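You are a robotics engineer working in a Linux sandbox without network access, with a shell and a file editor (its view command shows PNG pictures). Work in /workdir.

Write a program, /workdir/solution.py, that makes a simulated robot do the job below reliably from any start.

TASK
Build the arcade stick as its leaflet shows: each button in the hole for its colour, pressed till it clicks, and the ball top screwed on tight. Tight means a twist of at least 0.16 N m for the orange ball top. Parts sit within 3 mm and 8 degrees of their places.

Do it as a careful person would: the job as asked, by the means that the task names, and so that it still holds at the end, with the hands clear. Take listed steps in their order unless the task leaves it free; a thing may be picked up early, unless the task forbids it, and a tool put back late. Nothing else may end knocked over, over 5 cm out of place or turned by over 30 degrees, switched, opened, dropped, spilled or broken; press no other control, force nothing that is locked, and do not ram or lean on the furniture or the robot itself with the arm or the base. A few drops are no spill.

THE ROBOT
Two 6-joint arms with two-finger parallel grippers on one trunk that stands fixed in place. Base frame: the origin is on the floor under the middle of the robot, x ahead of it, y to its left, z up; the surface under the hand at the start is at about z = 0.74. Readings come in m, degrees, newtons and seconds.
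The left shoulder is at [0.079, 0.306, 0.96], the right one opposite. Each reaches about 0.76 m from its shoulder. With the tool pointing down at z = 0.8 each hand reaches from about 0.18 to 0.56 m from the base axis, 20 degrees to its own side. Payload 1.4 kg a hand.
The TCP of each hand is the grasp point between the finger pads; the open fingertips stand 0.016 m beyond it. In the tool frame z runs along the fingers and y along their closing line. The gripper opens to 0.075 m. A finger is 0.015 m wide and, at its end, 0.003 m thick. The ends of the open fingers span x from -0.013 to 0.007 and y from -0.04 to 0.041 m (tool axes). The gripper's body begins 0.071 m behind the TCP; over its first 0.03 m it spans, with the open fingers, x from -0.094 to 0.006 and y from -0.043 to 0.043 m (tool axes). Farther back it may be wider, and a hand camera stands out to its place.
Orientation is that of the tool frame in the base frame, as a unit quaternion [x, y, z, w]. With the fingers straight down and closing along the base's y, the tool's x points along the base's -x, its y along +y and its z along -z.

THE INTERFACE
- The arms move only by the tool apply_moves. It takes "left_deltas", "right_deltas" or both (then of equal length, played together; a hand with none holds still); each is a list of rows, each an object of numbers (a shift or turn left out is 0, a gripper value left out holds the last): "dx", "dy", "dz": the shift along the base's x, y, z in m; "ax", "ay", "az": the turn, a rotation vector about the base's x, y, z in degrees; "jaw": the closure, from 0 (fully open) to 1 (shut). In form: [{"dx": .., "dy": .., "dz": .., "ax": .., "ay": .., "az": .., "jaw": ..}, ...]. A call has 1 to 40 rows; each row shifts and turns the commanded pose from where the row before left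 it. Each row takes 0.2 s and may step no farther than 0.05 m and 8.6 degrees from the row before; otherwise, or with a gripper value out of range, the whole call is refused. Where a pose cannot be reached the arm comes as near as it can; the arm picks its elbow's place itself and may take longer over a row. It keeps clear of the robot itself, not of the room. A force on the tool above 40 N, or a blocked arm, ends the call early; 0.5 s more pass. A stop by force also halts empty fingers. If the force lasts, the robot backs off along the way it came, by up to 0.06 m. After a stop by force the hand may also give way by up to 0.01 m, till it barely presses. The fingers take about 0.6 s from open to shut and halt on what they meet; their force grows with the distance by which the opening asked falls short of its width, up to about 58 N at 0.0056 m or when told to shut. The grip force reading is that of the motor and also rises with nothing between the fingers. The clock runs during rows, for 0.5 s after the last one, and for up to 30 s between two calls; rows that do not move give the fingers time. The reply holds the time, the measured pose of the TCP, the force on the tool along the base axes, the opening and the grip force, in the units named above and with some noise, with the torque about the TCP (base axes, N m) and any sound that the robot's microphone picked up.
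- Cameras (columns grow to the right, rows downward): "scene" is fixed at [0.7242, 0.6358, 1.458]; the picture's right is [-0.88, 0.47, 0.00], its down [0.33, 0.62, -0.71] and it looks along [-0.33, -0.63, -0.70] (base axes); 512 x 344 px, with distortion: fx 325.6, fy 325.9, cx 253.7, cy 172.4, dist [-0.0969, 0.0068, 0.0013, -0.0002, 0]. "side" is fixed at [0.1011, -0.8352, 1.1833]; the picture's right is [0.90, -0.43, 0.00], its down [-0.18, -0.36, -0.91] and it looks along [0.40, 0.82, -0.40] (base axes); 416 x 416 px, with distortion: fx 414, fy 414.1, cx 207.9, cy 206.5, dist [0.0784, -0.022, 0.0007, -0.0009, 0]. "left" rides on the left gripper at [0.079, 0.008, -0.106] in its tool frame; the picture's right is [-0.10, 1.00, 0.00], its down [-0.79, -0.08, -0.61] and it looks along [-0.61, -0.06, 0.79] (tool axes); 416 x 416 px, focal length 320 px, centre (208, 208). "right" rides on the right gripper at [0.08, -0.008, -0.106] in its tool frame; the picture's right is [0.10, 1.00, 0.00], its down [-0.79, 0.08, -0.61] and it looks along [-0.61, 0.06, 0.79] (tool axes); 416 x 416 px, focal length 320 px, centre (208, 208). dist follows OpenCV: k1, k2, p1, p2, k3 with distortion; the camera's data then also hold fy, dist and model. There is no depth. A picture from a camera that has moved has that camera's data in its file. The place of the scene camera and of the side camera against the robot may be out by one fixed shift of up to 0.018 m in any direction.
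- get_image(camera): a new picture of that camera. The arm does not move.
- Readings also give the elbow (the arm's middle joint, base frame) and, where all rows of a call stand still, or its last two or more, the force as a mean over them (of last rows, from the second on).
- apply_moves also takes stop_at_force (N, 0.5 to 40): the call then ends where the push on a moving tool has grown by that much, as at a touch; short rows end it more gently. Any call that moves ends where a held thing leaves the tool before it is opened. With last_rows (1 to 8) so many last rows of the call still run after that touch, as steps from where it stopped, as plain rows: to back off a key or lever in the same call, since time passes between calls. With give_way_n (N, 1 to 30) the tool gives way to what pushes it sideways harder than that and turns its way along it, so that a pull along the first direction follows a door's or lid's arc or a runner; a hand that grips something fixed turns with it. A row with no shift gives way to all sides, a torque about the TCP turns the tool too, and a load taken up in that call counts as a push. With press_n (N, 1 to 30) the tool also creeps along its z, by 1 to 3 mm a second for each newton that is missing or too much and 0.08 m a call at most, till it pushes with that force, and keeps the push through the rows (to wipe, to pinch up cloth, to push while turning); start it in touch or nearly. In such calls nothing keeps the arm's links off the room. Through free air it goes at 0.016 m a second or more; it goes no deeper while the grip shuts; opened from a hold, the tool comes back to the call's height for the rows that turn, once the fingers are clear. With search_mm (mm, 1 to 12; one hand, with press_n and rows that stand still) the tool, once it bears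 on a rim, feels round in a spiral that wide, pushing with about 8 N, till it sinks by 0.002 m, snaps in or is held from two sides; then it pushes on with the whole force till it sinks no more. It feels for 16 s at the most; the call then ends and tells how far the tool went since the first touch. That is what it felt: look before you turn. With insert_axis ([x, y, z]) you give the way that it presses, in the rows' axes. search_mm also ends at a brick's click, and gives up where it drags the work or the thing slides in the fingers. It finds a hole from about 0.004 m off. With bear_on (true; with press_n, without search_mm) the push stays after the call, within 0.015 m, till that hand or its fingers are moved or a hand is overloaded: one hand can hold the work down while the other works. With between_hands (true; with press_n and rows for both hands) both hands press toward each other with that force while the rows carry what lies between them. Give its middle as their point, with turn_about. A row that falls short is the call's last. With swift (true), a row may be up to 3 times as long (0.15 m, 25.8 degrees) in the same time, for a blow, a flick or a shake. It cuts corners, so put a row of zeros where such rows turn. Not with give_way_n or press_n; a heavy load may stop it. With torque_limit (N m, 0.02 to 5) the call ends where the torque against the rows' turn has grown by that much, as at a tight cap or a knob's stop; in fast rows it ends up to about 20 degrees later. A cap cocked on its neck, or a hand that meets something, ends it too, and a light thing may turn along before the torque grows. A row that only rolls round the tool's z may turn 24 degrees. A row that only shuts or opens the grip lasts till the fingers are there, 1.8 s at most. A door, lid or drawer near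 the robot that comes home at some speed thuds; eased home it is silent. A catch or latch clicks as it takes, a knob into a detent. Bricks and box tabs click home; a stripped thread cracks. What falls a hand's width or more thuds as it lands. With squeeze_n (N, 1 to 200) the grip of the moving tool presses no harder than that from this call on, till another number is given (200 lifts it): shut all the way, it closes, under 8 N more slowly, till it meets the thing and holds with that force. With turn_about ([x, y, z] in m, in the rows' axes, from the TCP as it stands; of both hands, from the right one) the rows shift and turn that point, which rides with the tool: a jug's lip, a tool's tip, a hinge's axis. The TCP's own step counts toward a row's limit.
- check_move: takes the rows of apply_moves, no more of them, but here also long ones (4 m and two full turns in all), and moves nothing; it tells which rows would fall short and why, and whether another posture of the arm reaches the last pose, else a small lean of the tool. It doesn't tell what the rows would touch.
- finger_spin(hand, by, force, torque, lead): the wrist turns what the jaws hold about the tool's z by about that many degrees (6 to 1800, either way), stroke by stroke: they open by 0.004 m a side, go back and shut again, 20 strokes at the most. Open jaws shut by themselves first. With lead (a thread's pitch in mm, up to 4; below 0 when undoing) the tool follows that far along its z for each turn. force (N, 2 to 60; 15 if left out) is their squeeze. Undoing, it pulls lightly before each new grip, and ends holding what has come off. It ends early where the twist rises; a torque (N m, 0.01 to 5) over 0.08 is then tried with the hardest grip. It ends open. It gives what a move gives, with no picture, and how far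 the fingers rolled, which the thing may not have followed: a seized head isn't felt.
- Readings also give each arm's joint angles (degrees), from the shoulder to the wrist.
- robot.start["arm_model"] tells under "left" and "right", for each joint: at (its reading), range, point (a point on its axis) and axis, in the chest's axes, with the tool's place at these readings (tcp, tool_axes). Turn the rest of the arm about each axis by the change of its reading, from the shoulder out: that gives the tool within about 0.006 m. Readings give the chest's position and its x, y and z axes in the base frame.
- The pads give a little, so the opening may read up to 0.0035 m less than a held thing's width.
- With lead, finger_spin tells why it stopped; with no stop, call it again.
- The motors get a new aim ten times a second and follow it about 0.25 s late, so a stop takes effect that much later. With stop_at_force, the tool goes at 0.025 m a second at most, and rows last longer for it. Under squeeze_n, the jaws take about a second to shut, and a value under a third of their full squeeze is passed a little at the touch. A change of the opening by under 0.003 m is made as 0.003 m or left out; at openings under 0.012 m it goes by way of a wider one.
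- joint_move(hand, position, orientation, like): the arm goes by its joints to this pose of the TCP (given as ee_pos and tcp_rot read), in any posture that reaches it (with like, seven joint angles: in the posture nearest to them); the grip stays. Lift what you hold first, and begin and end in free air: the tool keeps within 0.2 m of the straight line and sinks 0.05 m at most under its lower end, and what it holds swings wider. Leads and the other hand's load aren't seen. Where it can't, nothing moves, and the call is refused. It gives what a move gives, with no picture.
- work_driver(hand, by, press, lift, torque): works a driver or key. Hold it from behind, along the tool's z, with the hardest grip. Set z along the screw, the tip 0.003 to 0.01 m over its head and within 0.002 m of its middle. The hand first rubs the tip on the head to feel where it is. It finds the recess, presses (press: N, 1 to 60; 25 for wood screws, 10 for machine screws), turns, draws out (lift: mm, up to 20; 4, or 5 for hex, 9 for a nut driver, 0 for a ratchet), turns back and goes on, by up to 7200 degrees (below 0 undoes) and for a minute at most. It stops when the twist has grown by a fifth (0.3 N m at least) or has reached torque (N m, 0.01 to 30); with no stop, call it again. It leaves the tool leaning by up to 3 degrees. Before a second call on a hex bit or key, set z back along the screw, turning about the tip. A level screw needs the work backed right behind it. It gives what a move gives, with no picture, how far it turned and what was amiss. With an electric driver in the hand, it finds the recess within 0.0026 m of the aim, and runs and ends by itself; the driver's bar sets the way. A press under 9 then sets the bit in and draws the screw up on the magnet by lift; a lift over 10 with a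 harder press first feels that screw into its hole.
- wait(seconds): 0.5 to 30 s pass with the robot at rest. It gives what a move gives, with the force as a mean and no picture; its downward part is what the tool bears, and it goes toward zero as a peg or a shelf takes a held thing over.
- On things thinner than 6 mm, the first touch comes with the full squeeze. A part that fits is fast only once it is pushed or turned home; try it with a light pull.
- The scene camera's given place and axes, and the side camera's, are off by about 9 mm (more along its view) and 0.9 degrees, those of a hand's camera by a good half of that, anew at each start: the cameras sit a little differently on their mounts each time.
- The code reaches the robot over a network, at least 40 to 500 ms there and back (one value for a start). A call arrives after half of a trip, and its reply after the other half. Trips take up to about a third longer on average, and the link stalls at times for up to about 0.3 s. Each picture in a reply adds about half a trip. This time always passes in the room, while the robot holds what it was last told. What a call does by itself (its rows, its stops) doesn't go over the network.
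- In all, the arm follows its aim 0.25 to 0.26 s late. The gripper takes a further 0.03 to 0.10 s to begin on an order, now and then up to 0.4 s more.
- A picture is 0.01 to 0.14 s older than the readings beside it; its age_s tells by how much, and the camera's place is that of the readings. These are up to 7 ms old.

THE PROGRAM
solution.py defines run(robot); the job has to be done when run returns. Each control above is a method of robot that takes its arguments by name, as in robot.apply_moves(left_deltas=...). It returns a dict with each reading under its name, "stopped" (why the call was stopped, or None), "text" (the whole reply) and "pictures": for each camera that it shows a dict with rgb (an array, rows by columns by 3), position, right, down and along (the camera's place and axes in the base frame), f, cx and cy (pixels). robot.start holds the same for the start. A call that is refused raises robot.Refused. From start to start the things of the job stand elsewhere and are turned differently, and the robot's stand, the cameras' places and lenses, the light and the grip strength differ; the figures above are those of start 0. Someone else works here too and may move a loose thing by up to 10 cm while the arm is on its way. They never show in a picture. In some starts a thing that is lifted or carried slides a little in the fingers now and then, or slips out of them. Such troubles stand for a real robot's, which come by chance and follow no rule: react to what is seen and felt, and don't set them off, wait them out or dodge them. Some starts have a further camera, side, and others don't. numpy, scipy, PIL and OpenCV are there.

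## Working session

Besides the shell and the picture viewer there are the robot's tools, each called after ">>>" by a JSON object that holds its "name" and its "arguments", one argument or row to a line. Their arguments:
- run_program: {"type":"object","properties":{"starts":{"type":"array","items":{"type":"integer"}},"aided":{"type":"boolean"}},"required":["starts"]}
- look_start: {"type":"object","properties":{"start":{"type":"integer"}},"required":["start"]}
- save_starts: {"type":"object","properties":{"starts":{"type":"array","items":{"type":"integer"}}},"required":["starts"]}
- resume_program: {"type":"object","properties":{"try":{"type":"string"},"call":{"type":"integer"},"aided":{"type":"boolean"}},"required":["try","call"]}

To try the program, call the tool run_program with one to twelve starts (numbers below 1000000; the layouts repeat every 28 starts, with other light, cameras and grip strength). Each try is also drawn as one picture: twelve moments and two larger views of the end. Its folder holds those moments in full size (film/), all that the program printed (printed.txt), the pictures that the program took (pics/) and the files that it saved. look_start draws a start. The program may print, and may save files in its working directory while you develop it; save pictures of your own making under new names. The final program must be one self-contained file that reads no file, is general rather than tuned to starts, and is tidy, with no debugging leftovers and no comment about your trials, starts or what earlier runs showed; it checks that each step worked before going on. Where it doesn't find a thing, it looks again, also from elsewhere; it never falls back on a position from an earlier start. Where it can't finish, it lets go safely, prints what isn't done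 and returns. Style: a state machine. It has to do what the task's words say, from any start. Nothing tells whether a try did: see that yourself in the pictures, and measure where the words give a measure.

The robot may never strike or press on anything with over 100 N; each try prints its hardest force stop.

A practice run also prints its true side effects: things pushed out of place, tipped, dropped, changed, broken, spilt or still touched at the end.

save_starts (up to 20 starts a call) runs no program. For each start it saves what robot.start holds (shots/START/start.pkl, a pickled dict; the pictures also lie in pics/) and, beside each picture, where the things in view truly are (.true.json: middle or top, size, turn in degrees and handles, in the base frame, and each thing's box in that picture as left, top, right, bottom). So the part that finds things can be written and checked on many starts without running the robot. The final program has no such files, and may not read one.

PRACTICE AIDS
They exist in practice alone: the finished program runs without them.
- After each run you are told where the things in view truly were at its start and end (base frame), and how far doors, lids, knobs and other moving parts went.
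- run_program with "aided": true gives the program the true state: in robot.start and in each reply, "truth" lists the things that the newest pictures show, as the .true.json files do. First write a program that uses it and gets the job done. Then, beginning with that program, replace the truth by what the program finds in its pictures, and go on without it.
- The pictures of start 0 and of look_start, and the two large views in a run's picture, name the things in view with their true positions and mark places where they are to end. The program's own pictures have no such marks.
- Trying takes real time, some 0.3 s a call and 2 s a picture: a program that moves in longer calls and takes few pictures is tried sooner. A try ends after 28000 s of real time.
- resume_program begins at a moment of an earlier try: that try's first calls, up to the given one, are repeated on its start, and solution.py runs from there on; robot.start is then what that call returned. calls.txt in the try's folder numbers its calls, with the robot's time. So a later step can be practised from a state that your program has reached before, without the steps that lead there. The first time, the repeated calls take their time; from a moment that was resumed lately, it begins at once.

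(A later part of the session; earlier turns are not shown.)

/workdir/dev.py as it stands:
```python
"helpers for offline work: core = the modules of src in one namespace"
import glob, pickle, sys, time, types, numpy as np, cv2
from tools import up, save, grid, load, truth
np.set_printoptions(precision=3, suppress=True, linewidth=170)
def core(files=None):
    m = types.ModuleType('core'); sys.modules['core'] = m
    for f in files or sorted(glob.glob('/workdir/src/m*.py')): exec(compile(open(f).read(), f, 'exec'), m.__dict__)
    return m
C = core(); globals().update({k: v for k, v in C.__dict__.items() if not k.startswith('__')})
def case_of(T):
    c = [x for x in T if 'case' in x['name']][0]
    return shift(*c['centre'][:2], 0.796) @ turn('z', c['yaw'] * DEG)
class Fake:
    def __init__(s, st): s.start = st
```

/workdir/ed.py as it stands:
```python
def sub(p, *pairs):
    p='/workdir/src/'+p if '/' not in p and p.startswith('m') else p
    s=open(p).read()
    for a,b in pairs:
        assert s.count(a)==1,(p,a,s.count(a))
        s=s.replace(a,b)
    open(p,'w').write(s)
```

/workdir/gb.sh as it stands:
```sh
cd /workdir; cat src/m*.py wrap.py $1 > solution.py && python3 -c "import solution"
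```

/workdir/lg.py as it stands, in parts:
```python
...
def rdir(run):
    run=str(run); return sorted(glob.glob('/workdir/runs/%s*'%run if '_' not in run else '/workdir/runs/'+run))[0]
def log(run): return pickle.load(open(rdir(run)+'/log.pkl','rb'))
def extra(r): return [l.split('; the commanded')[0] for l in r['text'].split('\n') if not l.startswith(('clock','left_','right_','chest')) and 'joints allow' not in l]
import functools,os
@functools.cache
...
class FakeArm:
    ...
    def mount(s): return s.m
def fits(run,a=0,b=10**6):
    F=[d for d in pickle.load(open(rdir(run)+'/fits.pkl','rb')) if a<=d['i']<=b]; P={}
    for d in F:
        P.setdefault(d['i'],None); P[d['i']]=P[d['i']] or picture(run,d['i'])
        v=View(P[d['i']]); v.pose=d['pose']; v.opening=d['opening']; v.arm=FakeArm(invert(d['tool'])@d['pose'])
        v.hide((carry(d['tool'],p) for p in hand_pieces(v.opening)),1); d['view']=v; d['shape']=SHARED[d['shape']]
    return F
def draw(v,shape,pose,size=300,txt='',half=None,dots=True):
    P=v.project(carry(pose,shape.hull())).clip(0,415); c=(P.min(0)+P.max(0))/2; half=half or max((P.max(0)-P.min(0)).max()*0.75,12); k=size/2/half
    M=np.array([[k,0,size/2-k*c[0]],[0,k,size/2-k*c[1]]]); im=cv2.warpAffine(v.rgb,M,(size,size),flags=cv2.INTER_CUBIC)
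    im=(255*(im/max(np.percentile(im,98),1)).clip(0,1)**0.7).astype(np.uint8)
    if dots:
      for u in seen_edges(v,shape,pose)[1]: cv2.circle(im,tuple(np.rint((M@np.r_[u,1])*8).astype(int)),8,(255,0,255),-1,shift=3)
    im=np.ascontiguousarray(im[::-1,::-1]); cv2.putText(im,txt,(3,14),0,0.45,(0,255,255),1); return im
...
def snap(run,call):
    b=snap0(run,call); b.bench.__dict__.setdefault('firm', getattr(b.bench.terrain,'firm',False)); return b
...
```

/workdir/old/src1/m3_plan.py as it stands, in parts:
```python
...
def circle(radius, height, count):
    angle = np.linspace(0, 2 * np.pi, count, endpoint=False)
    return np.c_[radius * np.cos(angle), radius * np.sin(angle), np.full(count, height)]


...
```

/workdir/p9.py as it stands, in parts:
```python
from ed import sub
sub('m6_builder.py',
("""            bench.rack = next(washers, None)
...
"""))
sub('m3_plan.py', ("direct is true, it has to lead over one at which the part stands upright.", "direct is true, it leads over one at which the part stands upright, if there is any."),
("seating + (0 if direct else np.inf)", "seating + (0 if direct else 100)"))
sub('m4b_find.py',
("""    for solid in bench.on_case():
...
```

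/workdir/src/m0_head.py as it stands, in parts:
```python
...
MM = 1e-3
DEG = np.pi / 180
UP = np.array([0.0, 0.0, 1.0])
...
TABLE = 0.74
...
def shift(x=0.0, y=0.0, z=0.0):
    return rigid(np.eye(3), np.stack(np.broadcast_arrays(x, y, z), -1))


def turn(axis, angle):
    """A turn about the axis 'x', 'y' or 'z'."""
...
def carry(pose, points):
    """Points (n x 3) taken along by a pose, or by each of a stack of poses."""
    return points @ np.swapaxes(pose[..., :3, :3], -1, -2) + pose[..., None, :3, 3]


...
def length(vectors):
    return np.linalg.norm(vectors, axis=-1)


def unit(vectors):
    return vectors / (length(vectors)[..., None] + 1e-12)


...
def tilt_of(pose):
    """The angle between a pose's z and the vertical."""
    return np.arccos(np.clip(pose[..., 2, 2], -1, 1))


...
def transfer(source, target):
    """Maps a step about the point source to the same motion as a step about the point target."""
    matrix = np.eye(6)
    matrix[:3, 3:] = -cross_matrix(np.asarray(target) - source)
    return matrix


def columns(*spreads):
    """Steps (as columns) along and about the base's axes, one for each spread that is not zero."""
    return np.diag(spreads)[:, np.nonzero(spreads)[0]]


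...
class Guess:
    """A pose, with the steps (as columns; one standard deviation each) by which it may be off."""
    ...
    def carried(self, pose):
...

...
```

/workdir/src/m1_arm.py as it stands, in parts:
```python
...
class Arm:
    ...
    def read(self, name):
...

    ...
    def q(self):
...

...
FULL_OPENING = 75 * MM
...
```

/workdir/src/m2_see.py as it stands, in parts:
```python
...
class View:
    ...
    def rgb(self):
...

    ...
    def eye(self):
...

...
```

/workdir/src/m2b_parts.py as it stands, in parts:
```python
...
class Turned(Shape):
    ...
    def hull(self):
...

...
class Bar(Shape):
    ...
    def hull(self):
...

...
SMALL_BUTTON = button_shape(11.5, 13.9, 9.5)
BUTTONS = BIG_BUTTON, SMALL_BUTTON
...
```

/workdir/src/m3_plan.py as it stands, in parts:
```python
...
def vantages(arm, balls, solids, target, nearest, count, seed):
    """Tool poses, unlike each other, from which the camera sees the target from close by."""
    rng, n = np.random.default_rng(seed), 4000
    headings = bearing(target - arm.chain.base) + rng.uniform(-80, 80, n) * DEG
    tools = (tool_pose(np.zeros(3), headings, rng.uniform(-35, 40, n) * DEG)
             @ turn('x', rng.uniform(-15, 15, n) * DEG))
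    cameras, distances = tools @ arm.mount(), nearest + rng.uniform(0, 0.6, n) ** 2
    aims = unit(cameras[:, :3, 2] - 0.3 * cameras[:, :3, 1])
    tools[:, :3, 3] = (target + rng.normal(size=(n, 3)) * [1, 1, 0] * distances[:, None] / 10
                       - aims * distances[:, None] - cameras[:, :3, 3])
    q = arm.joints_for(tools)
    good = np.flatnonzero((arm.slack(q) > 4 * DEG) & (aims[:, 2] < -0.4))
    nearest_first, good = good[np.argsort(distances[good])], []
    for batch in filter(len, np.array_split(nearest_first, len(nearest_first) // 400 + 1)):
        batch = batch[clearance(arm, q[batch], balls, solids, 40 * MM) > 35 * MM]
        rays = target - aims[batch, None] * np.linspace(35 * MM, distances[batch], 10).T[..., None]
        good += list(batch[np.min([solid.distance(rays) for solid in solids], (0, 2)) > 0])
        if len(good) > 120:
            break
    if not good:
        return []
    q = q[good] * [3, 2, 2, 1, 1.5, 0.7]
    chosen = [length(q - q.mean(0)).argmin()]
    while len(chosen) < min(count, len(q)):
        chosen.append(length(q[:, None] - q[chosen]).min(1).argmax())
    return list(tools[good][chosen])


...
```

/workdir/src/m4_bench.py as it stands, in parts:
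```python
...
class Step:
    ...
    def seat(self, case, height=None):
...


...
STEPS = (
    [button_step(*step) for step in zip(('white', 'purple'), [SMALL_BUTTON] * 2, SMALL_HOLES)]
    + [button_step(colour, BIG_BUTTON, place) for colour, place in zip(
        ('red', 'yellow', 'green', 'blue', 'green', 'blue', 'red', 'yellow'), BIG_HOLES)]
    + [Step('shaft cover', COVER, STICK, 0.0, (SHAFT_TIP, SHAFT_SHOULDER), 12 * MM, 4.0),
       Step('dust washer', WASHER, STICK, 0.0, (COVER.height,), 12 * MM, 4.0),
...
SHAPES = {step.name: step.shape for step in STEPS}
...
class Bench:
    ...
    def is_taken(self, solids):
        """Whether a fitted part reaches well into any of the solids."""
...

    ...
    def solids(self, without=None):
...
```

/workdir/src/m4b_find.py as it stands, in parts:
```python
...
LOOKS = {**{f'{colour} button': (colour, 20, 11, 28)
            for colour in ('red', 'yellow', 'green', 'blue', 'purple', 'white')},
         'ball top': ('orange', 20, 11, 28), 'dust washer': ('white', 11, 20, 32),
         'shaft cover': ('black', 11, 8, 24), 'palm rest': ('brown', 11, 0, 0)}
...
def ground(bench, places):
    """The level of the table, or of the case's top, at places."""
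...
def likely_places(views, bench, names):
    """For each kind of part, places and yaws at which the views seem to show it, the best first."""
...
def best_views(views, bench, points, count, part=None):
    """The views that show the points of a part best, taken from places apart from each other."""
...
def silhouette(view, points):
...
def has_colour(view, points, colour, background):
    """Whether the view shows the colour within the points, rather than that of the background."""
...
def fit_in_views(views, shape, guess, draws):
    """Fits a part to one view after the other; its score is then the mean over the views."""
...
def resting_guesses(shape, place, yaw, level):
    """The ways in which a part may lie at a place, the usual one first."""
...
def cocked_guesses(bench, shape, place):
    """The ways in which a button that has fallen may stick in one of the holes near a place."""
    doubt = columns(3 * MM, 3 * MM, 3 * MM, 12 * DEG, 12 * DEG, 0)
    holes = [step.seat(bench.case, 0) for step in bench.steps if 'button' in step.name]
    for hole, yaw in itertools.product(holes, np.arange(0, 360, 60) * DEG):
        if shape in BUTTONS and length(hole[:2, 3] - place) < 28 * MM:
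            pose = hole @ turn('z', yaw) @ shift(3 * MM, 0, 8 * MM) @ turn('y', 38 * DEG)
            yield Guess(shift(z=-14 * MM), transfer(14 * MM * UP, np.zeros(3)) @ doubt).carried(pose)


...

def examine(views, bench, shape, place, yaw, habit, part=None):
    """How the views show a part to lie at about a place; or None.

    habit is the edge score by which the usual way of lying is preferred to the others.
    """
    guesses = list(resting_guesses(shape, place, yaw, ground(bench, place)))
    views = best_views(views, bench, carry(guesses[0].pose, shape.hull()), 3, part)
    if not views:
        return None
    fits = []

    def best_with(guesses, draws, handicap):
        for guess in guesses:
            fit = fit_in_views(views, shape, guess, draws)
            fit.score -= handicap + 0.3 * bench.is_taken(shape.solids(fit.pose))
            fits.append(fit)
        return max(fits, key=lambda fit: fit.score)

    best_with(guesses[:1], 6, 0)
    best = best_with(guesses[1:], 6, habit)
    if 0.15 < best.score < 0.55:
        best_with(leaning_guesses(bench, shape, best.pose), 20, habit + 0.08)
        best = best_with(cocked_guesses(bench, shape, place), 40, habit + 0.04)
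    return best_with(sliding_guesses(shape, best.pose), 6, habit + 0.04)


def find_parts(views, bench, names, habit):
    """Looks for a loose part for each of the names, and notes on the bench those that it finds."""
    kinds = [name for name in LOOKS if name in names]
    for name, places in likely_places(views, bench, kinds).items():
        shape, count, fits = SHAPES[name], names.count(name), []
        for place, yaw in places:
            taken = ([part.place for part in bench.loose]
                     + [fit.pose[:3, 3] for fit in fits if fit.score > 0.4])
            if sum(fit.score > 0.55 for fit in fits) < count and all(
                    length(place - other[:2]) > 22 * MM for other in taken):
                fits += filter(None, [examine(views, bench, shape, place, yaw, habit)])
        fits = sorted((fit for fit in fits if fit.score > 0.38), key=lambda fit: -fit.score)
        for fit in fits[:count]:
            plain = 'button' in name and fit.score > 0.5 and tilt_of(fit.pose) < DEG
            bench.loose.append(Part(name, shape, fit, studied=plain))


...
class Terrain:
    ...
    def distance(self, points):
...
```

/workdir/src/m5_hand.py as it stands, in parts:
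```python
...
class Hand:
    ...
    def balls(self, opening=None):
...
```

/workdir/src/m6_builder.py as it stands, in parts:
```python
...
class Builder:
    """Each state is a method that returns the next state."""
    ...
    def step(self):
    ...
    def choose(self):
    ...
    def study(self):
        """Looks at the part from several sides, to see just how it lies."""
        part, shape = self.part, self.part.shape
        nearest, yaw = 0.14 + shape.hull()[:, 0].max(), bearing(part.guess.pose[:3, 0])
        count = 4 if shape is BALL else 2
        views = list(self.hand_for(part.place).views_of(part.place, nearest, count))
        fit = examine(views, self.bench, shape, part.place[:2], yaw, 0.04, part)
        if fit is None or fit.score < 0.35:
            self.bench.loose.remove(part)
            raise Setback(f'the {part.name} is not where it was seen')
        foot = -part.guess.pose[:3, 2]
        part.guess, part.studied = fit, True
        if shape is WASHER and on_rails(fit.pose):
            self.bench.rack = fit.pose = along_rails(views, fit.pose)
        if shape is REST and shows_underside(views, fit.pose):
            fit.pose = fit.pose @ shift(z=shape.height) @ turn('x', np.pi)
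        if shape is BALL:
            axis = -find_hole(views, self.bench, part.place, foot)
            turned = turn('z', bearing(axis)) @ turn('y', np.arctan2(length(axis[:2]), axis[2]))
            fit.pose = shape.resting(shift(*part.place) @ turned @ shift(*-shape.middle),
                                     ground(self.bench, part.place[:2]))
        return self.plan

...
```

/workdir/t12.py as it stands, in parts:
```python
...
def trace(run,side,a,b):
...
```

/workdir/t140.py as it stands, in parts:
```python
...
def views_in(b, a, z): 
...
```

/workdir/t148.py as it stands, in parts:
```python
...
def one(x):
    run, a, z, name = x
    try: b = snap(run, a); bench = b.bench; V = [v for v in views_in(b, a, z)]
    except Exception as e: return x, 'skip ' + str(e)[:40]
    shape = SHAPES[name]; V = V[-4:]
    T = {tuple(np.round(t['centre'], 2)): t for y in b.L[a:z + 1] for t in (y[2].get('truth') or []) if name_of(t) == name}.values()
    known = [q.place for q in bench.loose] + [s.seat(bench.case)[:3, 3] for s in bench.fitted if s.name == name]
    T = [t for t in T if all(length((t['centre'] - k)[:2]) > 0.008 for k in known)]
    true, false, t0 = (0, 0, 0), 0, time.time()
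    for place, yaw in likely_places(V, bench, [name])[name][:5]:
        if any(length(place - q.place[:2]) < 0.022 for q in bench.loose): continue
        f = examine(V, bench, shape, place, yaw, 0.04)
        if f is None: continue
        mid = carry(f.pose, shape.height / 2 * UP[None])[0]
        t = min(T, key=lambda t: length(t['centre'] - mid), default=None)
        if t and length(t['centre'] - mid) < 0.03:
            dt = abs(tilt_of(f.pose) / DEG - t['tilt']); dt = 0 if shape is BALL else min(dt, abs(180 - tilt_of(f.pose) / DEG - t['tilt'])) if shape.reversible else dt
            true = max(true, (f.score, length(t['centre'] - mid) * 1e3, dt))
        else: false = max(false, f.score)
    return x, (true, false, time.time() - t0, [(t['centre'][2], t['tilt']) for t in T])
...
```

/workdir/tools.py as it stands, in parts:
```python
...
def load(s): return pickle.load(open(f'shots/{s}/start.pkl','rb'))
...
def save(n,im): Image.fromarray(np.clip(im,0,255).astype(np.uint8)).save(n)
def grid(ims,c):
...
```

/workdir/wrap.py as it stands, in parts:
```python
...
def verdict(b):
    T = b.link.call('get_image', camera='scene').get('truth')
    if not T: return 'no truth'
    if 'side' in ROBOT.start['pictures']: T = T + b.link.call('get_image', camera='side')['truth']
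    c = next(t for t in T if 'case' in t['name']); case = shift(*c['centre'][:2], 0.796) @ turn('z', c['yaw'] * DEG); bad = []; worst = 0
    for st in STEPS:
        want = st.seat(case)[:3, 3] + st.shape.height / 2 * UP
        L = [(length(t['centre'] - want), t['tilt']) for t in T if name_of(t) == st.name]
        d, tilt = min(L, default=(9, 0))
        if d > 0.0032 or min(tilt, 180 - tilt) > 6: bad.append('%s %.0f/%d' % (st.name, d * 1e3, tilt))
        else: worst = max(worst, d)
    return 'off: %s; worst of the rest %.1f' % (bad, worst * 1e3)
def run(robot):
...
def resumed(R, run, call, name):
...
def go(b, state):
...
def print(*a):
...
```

```bash
cd /workdir && cat >> lg.py <<'EOF'
EOF
python3 - <<'EOF'
s=open('/workdir/lg.py').read()
s=s.replace("def log(run): return pickle.load(open(rdir(run)+'/log.pkl','rb'))","""def log(run):
    L=pickle.load(open(rdir(run)+'/log.pkl','rb')); off=int(open(rdir(run)+'/trace.txt').read().split('-')[0].split()[0] or 0)
    return L[:1]+[('none',{},{})]*off+L[1:]""")
open('/workdir/lg.py','w').write(s)
EOF
cat > t149.py <<'EOF'
from t140 import *
run, name = sys.argv[1], sys.argv[2]; shape = SHAPES[name]; ims = []
for a, z in eval(sys.argv[3]):
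    b = snap(run, z); bench = b.bench; bench.loose = [q for q in bench.loose if q.name != name]
    V = views_in(b, a, z); print(a, z, [v.n for v in V][:14])
    for place, yaw in likely_places(V, bench, [name])[name][:4]:
        G = list(resting_guesses(shape, place, 0, ground(bench, place)))
        vs = best_views(V, bench, carry(G[0].pose, shape.hull()), 3)
        F = [fit_in_views(vs, shape, g, 6) for g in G] if vs else []
        print('  ', place, [v.n for v in vs], ' '.join('%.2f' % f.score for f in F))
        if F and len(V) < 6:
            f = max(F, key=lambda f: f.score); ims += [draw(v, shape, f.pose, 160, str(v.n)) for v in vs]
save('v/a.png', grid(ims[:24], 8))
EOF
OMP_NUM_THREADS=1 python3 t149.py 064_start283 'white button' '[(213,290),(291,299),(300,308),(349,426),(427,435),(436,444)]'
```

```text
213 290 [215, 217, 219, 221, 223, 225, 227, 229, 231, 233, 235, 237, 239, 241]
   [ 0.585 -0.16 ] [288] 0.26 0.31 0.46 0.27 0.21 0.28 0.30 0.32 0.27 0.18 0.30 0.31 0.41 0.46
   [ 0.04  -0.455] [244] 0.20 0.23 0.16 0.15 0.04 0.30 0.24 0.07 0.20 0.15 0.05 0.18 0.11 0.15
   [0.565 0.165] [239, 270] 0.24 0.25 0.32 0.34 0.07 0.29 0.24 0.15 0.29 0.30 0.25 0.28 0.25 0.18
   [ 0.65  -0.475] [268, 266, 258] 0.05 0.20 0.21 0.19 0.03 0.18 0.18 0.17 0.16 0.16 0.04 0.13 0.28 0.19
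291 299 [293, 295, 297, 299]
   [0.57  0.155] [293, 295] 0.08 0.16 0.06 0.25 0.24 0.34 0.29 0.04 0.29 0.33 0.27 0.30 0.31 0.24
   [ 0.6  -0.16] [297, 293, 299] 0.26 0.02 0.02 0.26 0.02 0.12 0.17 0.05 0.05 0.06 0.24 0.15 0.15 0.23
   [ 0.69 -0.18] [297, 299, 293] 0.03 0.11 0.04 0.01 0.03 0.04 0.04 0.06 0.06 0.03 0.02 0.02 0.05 0.04
   [ 0.695 -0.32 ] [293, 297] 0.07 0.18 0.06 0.07 0.05 0.08 0.07 0.07 0.07 0.06 0.07 0.06 0.04 0.05
300 308 [301, 303, 305, 307]
   [-0.04  -0.425] [305] 0.17 0.17 0.28 0.14 0.07 0.16 0.14 0.10 0.13 0.10 0.15 0.15 0.11 0.09
   [ 0.07  -0.645] [303] 0.12 0.12 0.15 0.09 0.09 0.15 0.11 0.07 0.09 0.09 0.11 0.11 0.09 0.12
   [ 0.005 -0.595] [305, 307, 303] 0.12 0.18 0.11 0.05 0.12 0.17 0.11 0.06 0.17 0.03 0.12 0.12 0.05 0.05
   [ 0.    -0.495] [305, 301, 307] 0.22 0.19 0.13 0.14 0.04 0.06 0.04 0.04 0.13 0.05 0.04 0.06 0.04 0.13
349 426 [351, 353, 355, 357, 359, 361, 363, 365, 367, 369, 371, 373, 375, 377]
   [0.565 0.165] [406, 404, 394] 0.21 0.22 0.38 0.17 0.14 0.17 0.19 0.20 0.21 0.18 0.12 0.06 0.20 0.20
   [-0.07 -0.45] [351] 0.14 0.13 0.11 0.05 0.08 0.12 0.09 0.05 0.11 0.09 0.09 0.15 0.11 0.06
   [ 0.6   -0.165] [375, 406] 0.01 -0.04 0.02 0.02 0.02 0.03 -0.02 0.02 0.02 0.03 0.03 0.03 -0.01 0.02
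   [ 0.575 -0.53 ] [375, 373, 365] 0.06 0.13 0.18 0.17 0.05 0.18 0.17 0.11 0.15 0.14 0.17 0.18 0.16 0.15
427 435 [430, 432, 434]
   [-0.045 -0.625] [434] 0.11 0.09 0.13 0.10 0.09 0.13 0.11 0.08 0.15 0.06 0.19 0.15 0.04 0.08
   [-0.125 -0.41 ] [432, 430] 0.03 0.06 0.03 0.01 0.02 0.01 0.02 0.04 0.04 0.00 0.01 0.02 0.04 0.06
   [ 0.06  -0.425] [432] 0.10 0.23 0.14 0.07 0.12 0.16 0.17 0.14 0.11 0.15 0.07 0.25 0.15 0.10
   [-0.005 -0.52 ] [432, 434] 0.04 0.03 0.06 0.06 0.02 0.04 0.04 0.04 0.09 0.03 0.03 0.06 0.05 0.04
436 444 [436, 439, 441, 443]
   [0.565 0.165] [443] 0.12 0.15 0.16 0.25 0.21 0.19 0.19 0.22 0.27 0.23 0.22 0.22 0.20 0.11
   [-0.18 -0.43] [436] 0.12 0.17 0.10 0.11 0.09 0.15 0.10 0.07 0.11 0.07 0.13 0.15 0.11 0.12
   [0.53 0.03] [] 
   [ 0.695 -0.035] [439] 0.06 0.03 0.09 0.01 0.16 0.15 0.19 0.00 0.14 0.05 0.13 0.17 0.09 -0.16
```

View /workdir/v/a.png

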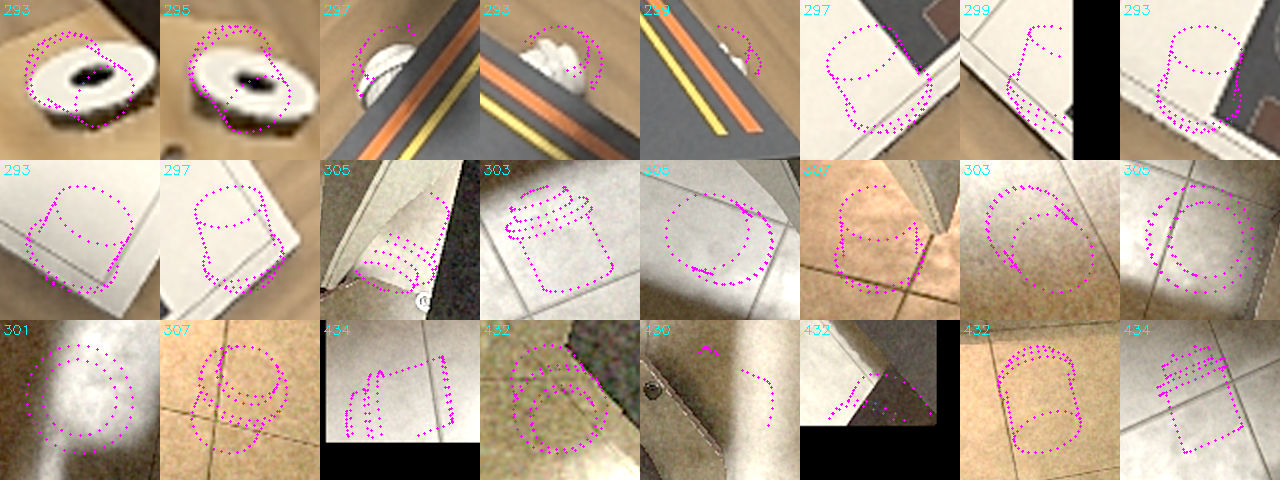

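```bash
cd /workdir && cat > t150.py <<'EOF'
from t140 import *
ims = []
for run, a, z in (('064_start283', 446, 459), ('064_start283', 465, 471), ('062_start283', 414, 420), ('062_start285', 119, 134)):
    F = [d for d in fits(run, a, z) if d['shape'] in (SMALL_BUTTON, SMALL_BUTTON.head) and d['score'] > 0.5 and d['seen'][2, 3] > 0.77]
    best = {}
    for d in F:
        if d['i'] not in best or d['score'] > best[d['i']]['score']: best[d['i']] = d
    for d in list(best.values())[:4]:
        v = d['view']; P = carry(d['seen'], d['shape'].hull())
        inside = silhouette(v, P); around = cv2.dilate(inside, np.ones((25, 25))) - inside
        inside, around = (v.rgb[m > v.hidden] for m in (inside, around))
        print(run, d['i'], d['state'], '%.2f' % d['score'], np.percentile(inside.mean(1), (15, 30, 50)), np.percentile(around.mean(1), (30, 50, 90)))
        ims.append(draw(v, d['shape'], d['seen'], 160, '%d %.2f' % (d['i'], d['score'])))
save('v/a.png', grid(ims, 8))
EOF
OMP_NUM_THREADS=1 python3 t150.py
```

```text
064_start283 448 hunt 0.70 [ 3.     5.667 49.   ] [ 59.     64.5   119.667]
064_start283 455 hunt 0.72 [ 7.333  9.333 11.667] [ 54.333  61.667 116.7  ]
064_start283 450 hunt 0.69 [6.333 8.    9.667] [53.367 59.    94.1  ]
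064_start283 457 study 0.68 [0.  0.2 1. ] [24.    26.333 58.333]
064_start283 465 search 0.62 [ 5.667  8.333 52.333] [ 58.667  67.333 102.   ]
064_start283 467 search 0.65 [ 0.     0.667 16.333] [24. 27. 89.]
064_start283 469 search 0.64 [ 4.667  8.233 51.667] [63.333 65.333 89.   ]
064_start283 471 search 0.62 [ 5.     9.    55.667] [ 63.     71.667 125.333]
062_start283 414 search 0.75 [ 5.333  7.    20.167] [ 58.667  60.333 100.167]
062_start283 416 search 0.64 [ 0.     1.    24.333] [28.667 31.    92.   ]
062_start283 418 search 0.61 [67.233 75.333 81.333] [ 65.     76.333 151.667]
062_start283 420 search 0.51 [ 40.267  88.267 188.   ] [ 86.333  92.333 120.667]
062_start285 119 search 0.69 [ 5.     7.    46.667] [51.333 52.667 75.   ]
062_start285 121 search 0.66 [0.    0.    1.333] [23.    24.333 68.667]
062_start285 123 search 0.58 [ 4.667  7.    44.667] [49.    57.667 76.667]
062_start285 125 search 0.60 [ 4.667  6.333 33.833] [56.333 57.333 77.667]
```

View /workdir/v/a.png

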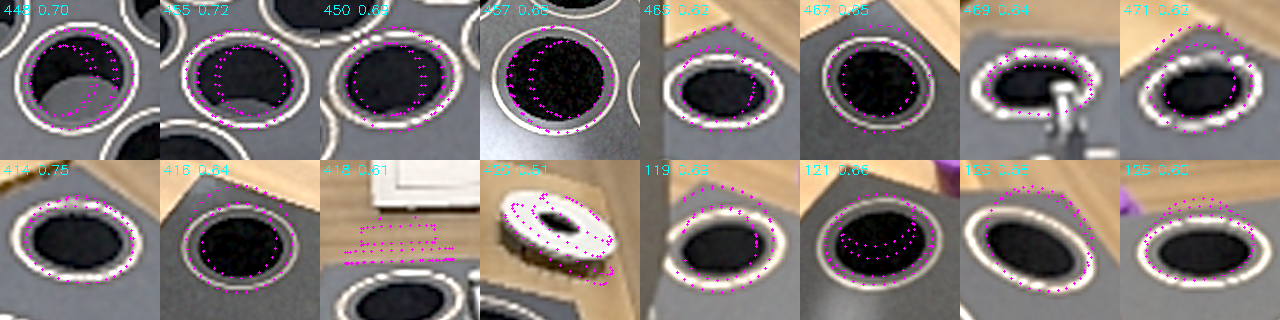

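```bash
cd /workdir && cat > p10.py <<'EOF'
from ed import sub
sub('m4b_find.py',
("""def examine(views, bench, shape, place, yaw, habit, part=None):
    \"\"\"How the views show a part to lie at about a place; or None.
""", """def examine(views, bench, name, place, yaw, habit, part=None):
    \"\"\"How the views show a kind of part to lie at about a place; or None.
"""),
("""    guesses = list(resting_guesses(shape, place, yaw, ground(bench, place)))
    views = best_views(views, bench, carry(guesses[0].pose, shape.hull()), 3, part)
    if not views:
        return None
    fits = []
""", """    shape, level, fits = SHAPES[name], ground(bench, place), []
    guesses = list(resting_guesses(shape, place, yaw, level))
    views = best_views(views, bench, carry(guesses[0].pose, shape.hull()), 3, part)
    if not views:
        return None
"""),
("""            fit.score -= handicap + 0.3 * bench.is_taken(shape.solids(fit.pose))
""", """            hollow = LOOKS[name][0] == 'white' and level > TABLE and not any(      # a ringed hole
                has_colour(view, carry(fit.pose, shape.hull()), 'white', 'white') for view in views)
            fit.score -= handicap + 0.4 * (hollow or bench.is_taken(shape.solids(fit.pose)))
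"""),
("[examine(views, bench, shape, place, yaw, habit)]", "[examine(views, bench, name, place, yaw, habit)]"),
("""    doubt = columns(3 * MM, 3 * MM, 3 * MM, 12 * DEG, 12 * DEG, 0)
    holes = [step.seat(bench.case, 0) for step in bench.steps if 'button' in step.name]
    for hole, yaw in itertools.product(holes, np.arange(0, 360, 60) * DEG):
        if shape in BUTTONS and length(hole[:2, 3] - place) < 28 * MM:
            pose = hole @ turn('z', yaw) @ shift(3 * MM, 0, 8 * MM) @ turn('y', 38 * DEG)
            yield Guess(shift(z=-14 * MM), transfer(14 * MM * UP, np.zeros(3)) @ doubt).carried(pose)
""", """    holes = [step.seat(bench.case, 0) for step in bench.steps if step.shape in BUTTONS]
    spreads = columns(3 * MM, 3 * MM, 3 * MM, 12 * DEG, 12 * DEG, 0)
    guess = Guess(shift(z=-14 * MM), transfer(14 * MM * UP, np.zeros(3)) @ spreads)
    return [guess.carried(hole @ turn('z', yaw) @ shift(3 * MM, 0, 8 * MM) @ turn('y', 42 * DEG))
            for hole in holes if shape in BUTTONS and length(hole[:2, 3] - place) < 28 * MM
            for yaw in np.arange(0, 360, 45) * DEG]
"""),
("cocked_guesses(bench, shape, place), 40, habit + 0.04)", "cocked_guesses(bench, shape, place), 40, habit)"))
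sub('m6_builder.py', ("examine(views, self.bench, shape, part.place[:2]", "examine(views, self.bench, part.name, part.place[:2]"))
sub('m3_plan.py', ("""        rays = target - aims[batch, None] * np.linspace(35 * MM, distances[batch], 10).T[..., None]
        good += list(batch[np.min([solid.distance(rays) for solid in solids], (0, 2)) > 0])
""", """        sights = unit(carry(tools[batch], arm.mount()[None, :3, 3]) - target)
        rays = target + sights * np.geomspace(35 * MM, distances[batch], 10).T[..., None]
        rays = rays[:, :, None] + circle(7 * MM, 0, 4)
        good += list(batch[np.min([solid.distance(rays) for solid in solids], (0, 2, 3)) > 0])
"""))
EOF
python3 p10.py; python3 lint.py; sed -i 's/examine(V, bench, shape, place/examine(V, bench, name, place/' t148.py; OMP_NUM_THREADS=1 python3 t148.py A1.pkl A0.pkl; cat > t151.py <<'EOF'
from t140 import *
b = snap('064_start283', 290); bench = b.bench; h = b.hands[1]; arm = h.arm
for target, nearest in (((0.585, -0.16, 0.74), 0.16), ((0.585, -0.16, 0.753), 0.154), (STEPS[0].seat(bench.case)[:3, 3], 0.17), (STEPS[10].seat(bench.case)[:3, 3], 0.17), (bench.case[:3, 3], 0.2)):
    t0 = time.time(); T = vantages(arm, h.balls(FULL_OPENING), bench.solids(), np.array(target), nearest, 4, 3)
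    print('%.1fs' % (time.time() - t0), [np.round(((t @ arm.mount())[:3, 3] - target) * 1e3).astype(int).tolist() for t in T])
EOF
OMP_NUM_THREADS=1 python3 t151.py
```

```text
unused globals {'run', 'button_step', '_'}
unused attrs set()
unused methods set()
long [] trailing [] lines 2882 blank3 0
048_start209 115 white button 0.61 err 2.5/0 false 0.27 4s [(0.812, 0)] | was 0.61 err 2.5/0 false 0.46
062_start283 220 white button 0.00 err 0.0/0 false 0.17 5s [(0.753, 84)] | was 0.00 err 0.0/0 false 0.33
062_start286 573 dust washer 0.72 err 1.4/0 false 0.07 1s [(0.741, 0)] | was 0.72 err 1.4/0 false 0.39
ok 39 of 59 mean true 0.581 false 0.110 time 1.8
0.2s [[-15, -121, 213], [-7, -180, 184], [-41, -155, 321], [-34, -139, 254]]
0.2s [[-15, -118, 207], [-37, -128, 231], [-6, -176, 180], [-49, -174, 277]]
0.1s [[-187, -135, 258], [-441, -51, 338], [-27, -370, 286], [-224, -313, 304]]
0.1s [[-100, -92, 152], [-134, 112, 89], [-214, -12, 107], [75, -156, 106]]
0.1s [[-106, -63, 171], [-174, -117, 94], [-15, -101, 173], [-110, 139, 126]]
```

```bash
cd /workdir
cat > g8.py <<'EOF'
JOBS = [('062_start283', 212, 'choose', 'look_around', 1), ('062_start285', 112, 'recover', 'recover', 1), ('062_start288', 162, 'recover', 'recover', 1), ('062_start281', 527, 'plan', 'plan', 3), ('062_start282', 1437, 'recover', 'recover', 1)]
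def main(R):
    def off(job):
        L = pickle.load(open(f'/workdir/runs/{job[0]}/log.pkl', 'rb'))
        return abs([x[2]['clock'] for x in L[:job[1] + 1] if 'clock' in x[2]][-1] - R.start['clock'])
    run, call, name, state, steps = min(JOBS, key=off) if 'clock' in R.start else next(j for j in JOBS if j[0] == WHICH)
    b = resumed(R, run, call, name); last = b.progress + steps; choose = Builder.choose
    Builder.choose = lambda s: None if s.progress >= last else choose(s)
    go(b, getattr(b, state)); return b
EOF
cat > rs.sh <<'EOF'
cd /workdir; (echo "WHICH = '$1'"; cat g8.py) > /tmp/g8.py; sh gb.sh /tmp/g8.py
EOF
sed -i "s/worst of the rest %.1f' % (bad,/worst of the rest %.1f' % (bad[:4],/" wrap.py
sh rs.sh 062_start281
```

```text
(no output)
```

>>> {"name": "resume_program", "arguments": {
  "try": "062_start281",
  "call": 527,
  "aided": true
}}

```text
start 281: the program ran to its end; ended at 1737 s after 178 calls; force stops 0; side effects: none; picture: runs/065_start281/film.png
truly, at the start (base frame, m): grey arcade stick case middle [0.45, -0.03, 0.789], turned -4.0 degrees; black shaft cover middle [0.453, 0.129, 0.755], turned -38.0 degrees; white dust washer middle [0.639, 0.304, 0.755], turned -85.0 degrees; wooden palm rest middle [0.576, 0.457, 0.748], turned -25.0 degrees; red arcade button middle [0.743, -0.131, 0.756], turned 16.0 degrees; yellow arcade button middle [0.292, 0.315, 0.756], turned -137.0 degrees; green arcade button middle [0.699, -0.284, 0.756], turned 48.0 degrees; blue arcade button middle [0.632, -0.176, 0.756], turned -20.0 degrees; green arcade button middle [0.487, 0.255, 0.756], turned -144.0 degrees; blue arcade button middle [0.214, -0.074, 0.756], turned 49.0 degrees; red arcade button middle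 [0.438, -0.211, 0.756], turned 159.0 degrees; yellow arcade button middle [0.314, 0.138, 0.756], turned -124.0 degrees; small white arcade button middle [0.546, -0.236, 0.756], turned 80.0 degrees; small purple arcade button middle [0.383, 0.118, 0.756], turned 53.0 degrees; orange ball top middle [0.531, 0.155, 0.756], turned -87.0 degrees; black pickup middle [0.48, -0.44, 0.757], turned -90.0 degrees
truly, at the end (base frame, m): grey arcade stick case middle [0.45, -0.03, 0.789], turned -4.0 degrees; black shaft cover middle [0.355, -0.009, 0.811], turned 156.0 degrees; white dust washer middle [0.355, -0.008, 0.797], turned -139.0 degrees; wooden palm rest middle [0.576, 0.457, 0.748], turned -25.0 degrees; red arcade button middle [0.526, -0.043, 0.791], turned 36.0 degrees; yellow arcade button middle [0.566, -0.054, 0.791], turned -116.0 degrees; green arcade button middle [0.443, -0.05, 0.791], turned 79.0 degrees; blue arcade button middle [0.569, -0.012, 0.791], turned -17.0 degrees; green arcade button middle [0.529, -0.001, 0.791], turned -171.0 degrees; blue arcade button middle [0.485, -0.04, 0.791], turned 37.0 degrees; red arcade button middle [0.446, -0.008, 0.791], turned -27.0 degrees; yellow arcade button middle [0.488, 0.002, 0.791], turned -125.0 degrees; small white arcade button middle [0.33, 0.055, 0.791], turned 53.0 degrees; small purple arcade button middle [0.395, 0.051, 0.791], turned -28.0 degrees; orange ball top middle [0.356, -0.009, 0.845], turned -177.0 degrees; lever parts board middle [0.611, 0.301, 0.747], turned -85.0 degrees
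Setback: the shaft cover cannot be made out in the fingers.
calls 703 clock 1736 real 200 MB [175] setbacks {2: 2, 7: 1, 10: 2} off: ['palm rest 579/0']; worst of the rest 1.5 [[-177.0], [-176.0], [-177.0]]
```

>>> {"name": "resume_program", "arguments": {
  "try": "062_start285",
  "call": 112,
  "aided": true
}}

```text
start 285: the program ran to its end; ended at 1068 s after 305 calls; force stops 0; side effects: none; picture: runs/066_start285/film.png
truly, at the start (base frame, m): grey arcade stick case middle [0.465, -0.13, 0.789], turned -90.0 degrees; black shaft cover middle [0.417, 0.072, 0.755], turned 178.0 degrees; white dust washer middle [0.567, 0.138, 0.755], turned -95.0 degrees; wooden palm rest middle [0.593, 0.346, 0.748], turned -98.0 degrees; red arcade button middle [0.43, -0.358, 0.756], turned 122.0 degrees; yellow arcade button middle [0.633, -0.161, 0.756], turned 18.0 degrees; green arcade button middle [0.632, -0.223, 0.756], turned -170.0 degrees; blue arcade button middle [0.291, -0.268, 0.756], turned -74.0 degrees; green arcade button middle [0.264, -0.09, 0.756], turned -45.0 degrees; blue arcade button middle [0.522, -0.388, 0.756], turned 48.0 degrees; red arcade button middle [0.506, -0.499, 0.756], turned -110.0 degrees; yellow arcade button middle [0.376, 0.13, 0.756], turned 86.0 degrees; small white arcade button middle [0.447, -0.413, 0.756], turned 8.0 degrees; small purple arcade button middle [0.623, 0.012, 0.756], turned -25.0 degrees; orange ball top middle [0.247, 0.048, 0.756], turned 55.0 degrees; black pickup middle [0.43, -0.59, 0.757], turned -90.0 degrees
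truly, at the end (base frame, m): grey arcade stick case middle [0.464, -0.114, 0.789], turned -88.0 degrees; black shaft cover middle [0.417, 0.072, 0.755], turned 178.0 degrees; white dust washer middle [0.567, 0.138, 0.755], turned -95.0 degrees; wooden palm rest middle [0.593, 0.346, 0.748], turned -98.0 degrees; red arcade button middle [0.43, -0.358, 0.756], turned 122.0 degrees; yellow arcade button middle [0.633, -0.161, 0.756], turned 18.0 degrees; green arcade button middle [0.632, -0.223, 0.756], turned -170.0 degrees; blue arcade button middle [0.291, -0.268, 0.756], turned -74.0 degrees; green arcade button middle [0.264, -0.09, 0.756], turned -45.0 degrees; blue arcade button middle [0.522, -0.388, 0.756], turned 48.0 degrees; red arcade button middle [0.506, -0.499, 0.756], turned -110.0 degrees; yellow arcade button middle [0.376, 0.13, 0.756], turned 86.0 degrees; small white arcade button middle [0.537, 0.014, 0.791], turned -145.0 degrees; small purple arcade button middle [0.623, 0.012, 0.756], turned -25.0 degrees; orange ball top middle [0.247, 0.048, 0.756], turned 55.0 degrees; lever parts board middle [0.539, 0.141, 0.747], turned -95.0 degrees
Setback: the white button is not where it was seen.
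Setback: the right arm stopped in row 4 (right hand): the arm was blocked; the commanded pose is now the measured one.
calls 415 clock 1068 real 298 MB [246] setbacks {0: 3} off: ['purple button 111/0', 'red button 258/0', 'yellow button 139/0', 'green button 140/0']; worst of the rest 0.8 []
```

>>> {"name": "resume_program", "arguments": {
  "try": "062_start288",
  "call": 162,
  "aided": true
}}

```text
start 288: the program ran to its end; ended at 873 s after 140 calls; force stops 0; side effects: none; picture: runs/067_start288/film.png
truly, at the start (base frame, m): grey arcade stick case middle [0.465, -0.08, 0.789], turned -90.0 degrees; black shaft cover middle [0.65, 0.166, 0.755], turned -39.0 degrees; white dust washer middle [0.583, 0.175, 0.755], turned -90.0 degrees; wooden palm rest middle [0.551, 0.367, 0.748], turned 103.0 degrees; red arcade button middle [0.356, -0.381, 0.756], turned 122.0 degrees; yellow arcade button middle [0.248, -0.046, 0.756], turned -74.0 degrees; green arcade button middle [0.431, -0.368, 0.756], turned 29.0 degrees; blue arcade button middle [0.566, -0.296, 0.756], turned 177.0 degrees; green arcade button middle [0.433, 0.115, 0.756], turned -35.0 degrees; blue arcade button middle [0.298, -0.29, 0.756], turned 154.0 degrees; red arcade button middle [0.362, -0.285, 0.756], turned 75.0 degrees; yellow arcade button middle [0.22, 0.034, 0.756], turned -51.0 degrees; small white arcade button middle [0.629, -0.234, 0.756], turned -142.0 degrees; small purple arcade button middle [0.407, 0.261, 0.756], turned 116.0 degrees; orange ball top middle [0.634, -0.154, 0.756], turned -95.0 degrees; black pickup middle [0.43, -0.54, 0.757], turned -90.0 degrees
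truly, at the end (base frame, m): grey arcade stick case middle [0.465, -0.08, 0.789], turned -90.0 degrees; black shaft cover middle [0.65, 0.166, 0.755], turned -39.0 degrees; white dust washer middle [0.583, 0.175, 0.755], turned -90.0 degrees; wooden palm rest middle [0.551, 0.367, 0.748], turned 103.0 degrees; red arcade button middle [0.356, -0.381, 0.756], turned 122.0 degrees; yellow arcade button middle [0.248, -0.046, 0.756], turned -74.0 degrees; green arcade button middle [0.431, -0.368, 0.756], turned 29.0 degrees; blue arcade button middle [0.566, -0.296, 0.756], turned 177.0 degrees; green arcade button middle [0.433, 0.115, 0.756], turned -35.0 degrees; blue arcade button middle [0.298, -0.29, 0.756], turned 154.0 degrees; red arcade button middle [0.487, -0.075, 0.791], turned 73.0 degrees; yellow arcade button middle [0.22, 0.034, 0.756], turned -51.0 degrees; small white arcade button middle [0.542, 0.045, 0.791], turned -112.0 degrees; small purple arcade button middle [0.542, -0.02, 0.791], turned 89.0 degrees; orange ball top middle [0.634, -0.154, 0.756], turned -95.0 degrees; lever parts board middle [0.555, 0.175, 0.747], turned -90.0 degrees
calls 300 clock 872 real 143 MB [242] setbacks {2: 1} off: ['yellow button 263/0', 'green button 225/0', 'blue button 128/0', 'green button 194/0']; worst of the rest 0.5 []
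```

>>> {"name": "resume_program", "arguments": {
  "try": "062_start282",
  "call": 1437,
  "aided": true
}}

```text
start 282: the program ran to its end; ended at 4340 s after 415 calls; force stops 0; side effects: none; picture: runs/068_start282/film.png
truly, at the start (base frame, m): grey arcade stick case middle [0.465, 0.02, 0.789], turned -90.0 degrees; black shaft cover middle [0.665, 0.272, 0.755], turned 22.0 degrees; white dust washer middle [0.514, 0.26, 0.755], turned -88.0 degrees; wooden palm rest middle [0.483, 0.377, 0.748], turned 2.0 degrees; red arcade button middle [0.335, -0.277, 0.756], turned 42.0 degrees; yellow arcade button middle [0.368, 0.486, 0.756], turned -35.0 degrees; green arcade button middle [0.396, -0.327, 0.756], turned 10.0 degrees; blue arcade button middle [0.515, -0.33, 0.756], turned 41.0 degrees; green arcade button middle [0.331, 0.221, 0.756], turned -71.0 degrees; blue arcade button middle [0.581, -0.225, 0.756], turned -51.0 degrees; red arcade button middle [0.525, -0.212, 0.756], turned 92.0 degrees; yellow arcade button middle [0.316, 0.35, 0.756], turned 179.0 degrees; small white arcade button middle [0.285, -0.033, 0.756], turned 20.0 degrees; small purple arcade button middle [0.319, 0.04, 0.756], turned 37.0 degrees; orange ball top middle [0.619, -0.097, 0.756], turned 27.0 degrees; black pickup middle [0.43, -0.44, 0.757], turned -90.0 degrees
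truly, at the end (base frame, m): grey arcade stick case middle [0.465, 0.02, 0.789], turned -90.0 degrees; black shaft cover middle [0.48, 0.115, 0.811], turned 115.0 degrees; white dust washer middle [0.479, 0.115, 0.797], turned -79.0 degrees; wooden palm rest middle [0.391, 0.02, 0.804], turned -90.0 degrees; red arcade button middle [0.457, -0.057, 0.791], turned 6.0 degrees; yellow arcade button middle [0.449, -0.098, 0.791], turned -111.0 degrees; green arcade button middle [0.499, -0.057, 0.791], turned -48.0 degrees; blue arcade button middle [0.457, -0.016, 0.791], turned -67.0 degrees; green arcade button middle [0.445, 0.025, 0.791], turned -47.0 degrees; blue arcade button middle [0.491, -0.098, 0.791], turned 126.0 degrees; red arcade button middle [0.487, 0.025, 0.791], turned 118.0 degrees; yellow arcade button middle [0.499, -0.016, 0.791], turned 103.0 degrees; small white arcade button middle [0.542, 0.145, 0.791], turned 128.0 degrees; small purple arcade button middle [0.542, 0.08, 0.791], turned -124.0 degrees; orange ball top middle [0.48, 0.115, 0.845], turned 123.0 degrees; lever parts board middle [0.486, 0.259, 0.747], turned -88.0 degrees
Setback: the palm rest is not where it was seen.
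Setback: the palm rest is not to be seen.
Setback: the palm rest is not where it was seen.
calls 1850 clock 4339 real 351 MB [245] setbacks {0: 1, 7: 8, 8: 1, 10: 1, 11: 1, 12: 1, 13: 4} off: []; worst of the rest 1.0 []
```

```bash
cd /workdir && for r in 065_start281 066_start285 067_start288; do echo == $r; grep -v 'colour\|stop ' runs/$r/trace.txt | grep -v 'find_case\|calibr\|reassess\|recover' | cut -c1-125 | head -22; done
```

```text
== 065_start281
527-527 plan 1s  left cost inf lean 90 direct
527-536 pick 6s 0.82/0.9 0.73/2.1 0.66/1.6 
536-542 hand_over 7s 0.62/0.9 0.62/0.4 0.59/0.9 
542-542 choose 0s  === shaft cover 
542-542 plan 11s  left cost 19.8 lean 50 spot
542-551 pick 7s 0.59/1.5 0.43/0.5 0.44/1.2 
551-557 hand_over 7s 0.59/1.6 0.63/1.5 0.66/1.0 
557-557 choose 0s  === shaft cover 
557-557 plan 1s  left cost 0.2 lean 0 direct
557-566 pick 6s 0.59/0.3 0.59/1.1 0.56/1.5 
566-569 bring 4s 0.19/1.3 0.20/0.6 0.25/1.6 SETBACK the shaft cover cannot be made out in the fingers
570-579 bring 6s 0.24/1.5 0.28/1.7 0.29/2.1 
579-580 inspect 1s 0.34/0.9 0.33/1.7 
580-580 choose 0s  === dust washer 
580-584 study 4s 0.09/2.8 0.14/2.6 0.08/2.5 0.14/1.1 0.09/2.4 0.13/2.0 
584-584 plan 1s  left cost 10.1 lean 25 direct
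584-593 pick 5s 0.81/0.7 0.81/1.8 0.74/0.8 
593-603 bring 15s 0.61/1.2 0.61/0.7 0.61/0.7 
603-604 inspect 1s 0.73/1.9 0.73/1.8 
604-604 choose 0s  === ball top 
604-613 study 8s 0.74/1.1 0.88/0.9 0.85/0.4 0.88/0.5 0.81/1.0 0.74/0.6 
613-613 plan 1s  left cost 0.7 lean 0 direct
== 066_start285
118-134 search 17s 0.29/2.8 0.25/3.5 0.14/3.1 0.13/2.5 0.24/3.9 0.21/3.5 
134-192 look_around 28s  
211-222 hunt 24s 0.57/1.6 0.54/1.9 0.53/3.0 0.31/3.8 0.34/2.2 0.54/2.9 
222-222 choose 0s  === white button 
222-226 study 9s 0.58/2.3 0.36/1.6 0.66/2.5 0.43/1.5 0.71/1.7 0.47/3.4 SETBACK the white button is not where it was seen
231-247 search 17s 0.38/4.4 0.11/3.3 0.42/3.0 0.07/2.8 0.38/3.7 0.08/3.1 
247-305 look_around 27s  
325-337 hunt 19s 0.29/3.0 0.21/10.0 0.30/2.7 0.19/9.6 0.32/3.0 0.14/2.2 
337-337 choose 0s  === white button 
337-341 study 5s 0.17/2.9 0.31/1.3 0.19/4.2 0.24/1.8 0.25/1.1 0.13/2.0 
341-341 plan 0s  right cost 5.4 lean 25 direct
341-357 make_room 20s  SETBACK the right arm stopped in row 4 (right hand): the arm was blocked; the commanded pose is now th
370-370 choose 0s  === white button 
370-370 plan 6s  right cost 19.3 lean 2 spot
370-379 pick 6s 0.65/1.1 0.67/1.1 
379-385 hand_over 4s 0.71/1.9 0.70/1.3 0.70/1.1 
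385-385 choose 0s  === white button 
385-389 study 3s 0.27/2.7 0.24/1.2 0.35/2.7 0.23/1.4 0.34/1.9 0.23/0.9 
389-389 plan 6s  right cost 11.2 lean 53 direct
389-399 pick 7s 0.73/1.0 0.72/2.8 0.61/1.0 
399-410 bring 11s 0.81/2.7 0.79/1.8 0.82/1.5 
410-411 inspect 1s 0.85/1.3 0.79/1.6 
== 067_start288
168-184 search 19s 0.53/1.4 0.28/2.5 0.32/3.1 0.53/1.4 0.30/3.6 0.34/5.2 
184-242 look_around 32s  
262-274 hunt 20s 0.09/0.5 0.06/0.3 0.03/0.8 -0.01/0.8 0.07/0.2 0.11/1.4 
274-274 choose 0s  === red button 
274-278 study 8s 0.56/3.2 0.27/1.7 0.57/2.0 0.26/1.5 0.61/2.9 0.31/2.3 
278-278 plan 6s  right cost 9.4 lean 7 direct
278-287 pick 7s  
287-295 bring 8s 0.45/2.0 0.45/1.1 0.44/0.6 
295-296 inspect 1s 0.47/1.5 0.43/2.5 
296-300 press 4s  
```

```bash
cd /workdir && sed -i "s/for run, a, z in .*/for run, a, z in (('066_start285', 211, 222), ('066_start285', 223, 226)):/" t150.py && OMP_NUM_THREADS=1 python3 t150.py; python3 - <<'EOF'
from t140 import *
b=snap('066_start285',222); print([(q.name,q.place.round(3),round(tilt_of(q.guess.pose)/DEG),round(q.guess.score,2)) for q in b.bench.loose if 'white' in q.name])
b=snap('066_start285',337); print([(q.name,q.place.round(3),round(tilt_of(q.guess.pose)/DEG),round(q.guess.score,2)) for q in b.bench.loose if 'white' in q.name])
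EOF
python3 lg.py calls 066_start285 349 357 | cut -c1-170
```

```text
066_start285 219 hunt 0.91 [30.3   52.667 66.333] [ 75.667  82.    136.333]
066_start285 226 study 0.72 [ 8.333 41.    77.667] [ 87.667  91.    159.333]
066_start285 224 study 0.71 [0.    0.667 1.667] [22.333 24.667 59.667]
[('white button', array([ 0.449, -0.132,  0.811]), 38, np.float64(0.5))]
[('white button', array([ 0.495, -0.294,  0.754]), 83, np.float64(0.47))]
349 r 4 d [-0.5 10.   3.3]  p [476.  -20.7 834.6] F [4.9, -2.9, 1.2] Tz 0.05 w 8.6
350 r 4 d [-0.8 10.   3.5]  p [475.4 -20.2 834.5] F [1.4, -8.4, -1.3] Tz 0.01 w 8.6
351 r 4 d [-0.9  9.9  3.7]  p [475.4 -19.9 834.3] F [-0.6, -11.8, -2.6] Tz -0.12 w 8.6
352 r 4 d [-1.1  9.9  4. ]  p [475.4 -18.7 834.5] F [1.1, -12.2, -1.5] Tz -0.02 w 8.6
353 r 4 d [-1.4  9.8  4.2]  p [475.7 -17.9 834.9] F [2.2, -11.9, -0.8] Tz -0.03 w 8.6
354 r 4 d [-1.5  9.8  4.4]  p [475.3 -17.3 835.2] F [1.7, -14.6, -2.2] Tz -0.04 w 8.6
355 r 4 d [-1.8  9.7  4.6]  p [473.7 -11.2 836. ] F [2.7, -11.6, -2.1] Tz 0.0 w 8.6
356 r 4 d [-2.   9.5  4.8]  p [472.1  -4.6 836.3] F [2.9, -12.8, -2.8] Tz 0.0 w 8.4
357 r 4 d [-2.2  9.5  5.1]  p [472.   -6.7 834.6] F [1.2, -1.4, 0.2] Tz 0.04 w 8.6 stops so far: 1 stopped in row 4 (right hand): the arm was blocked
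```

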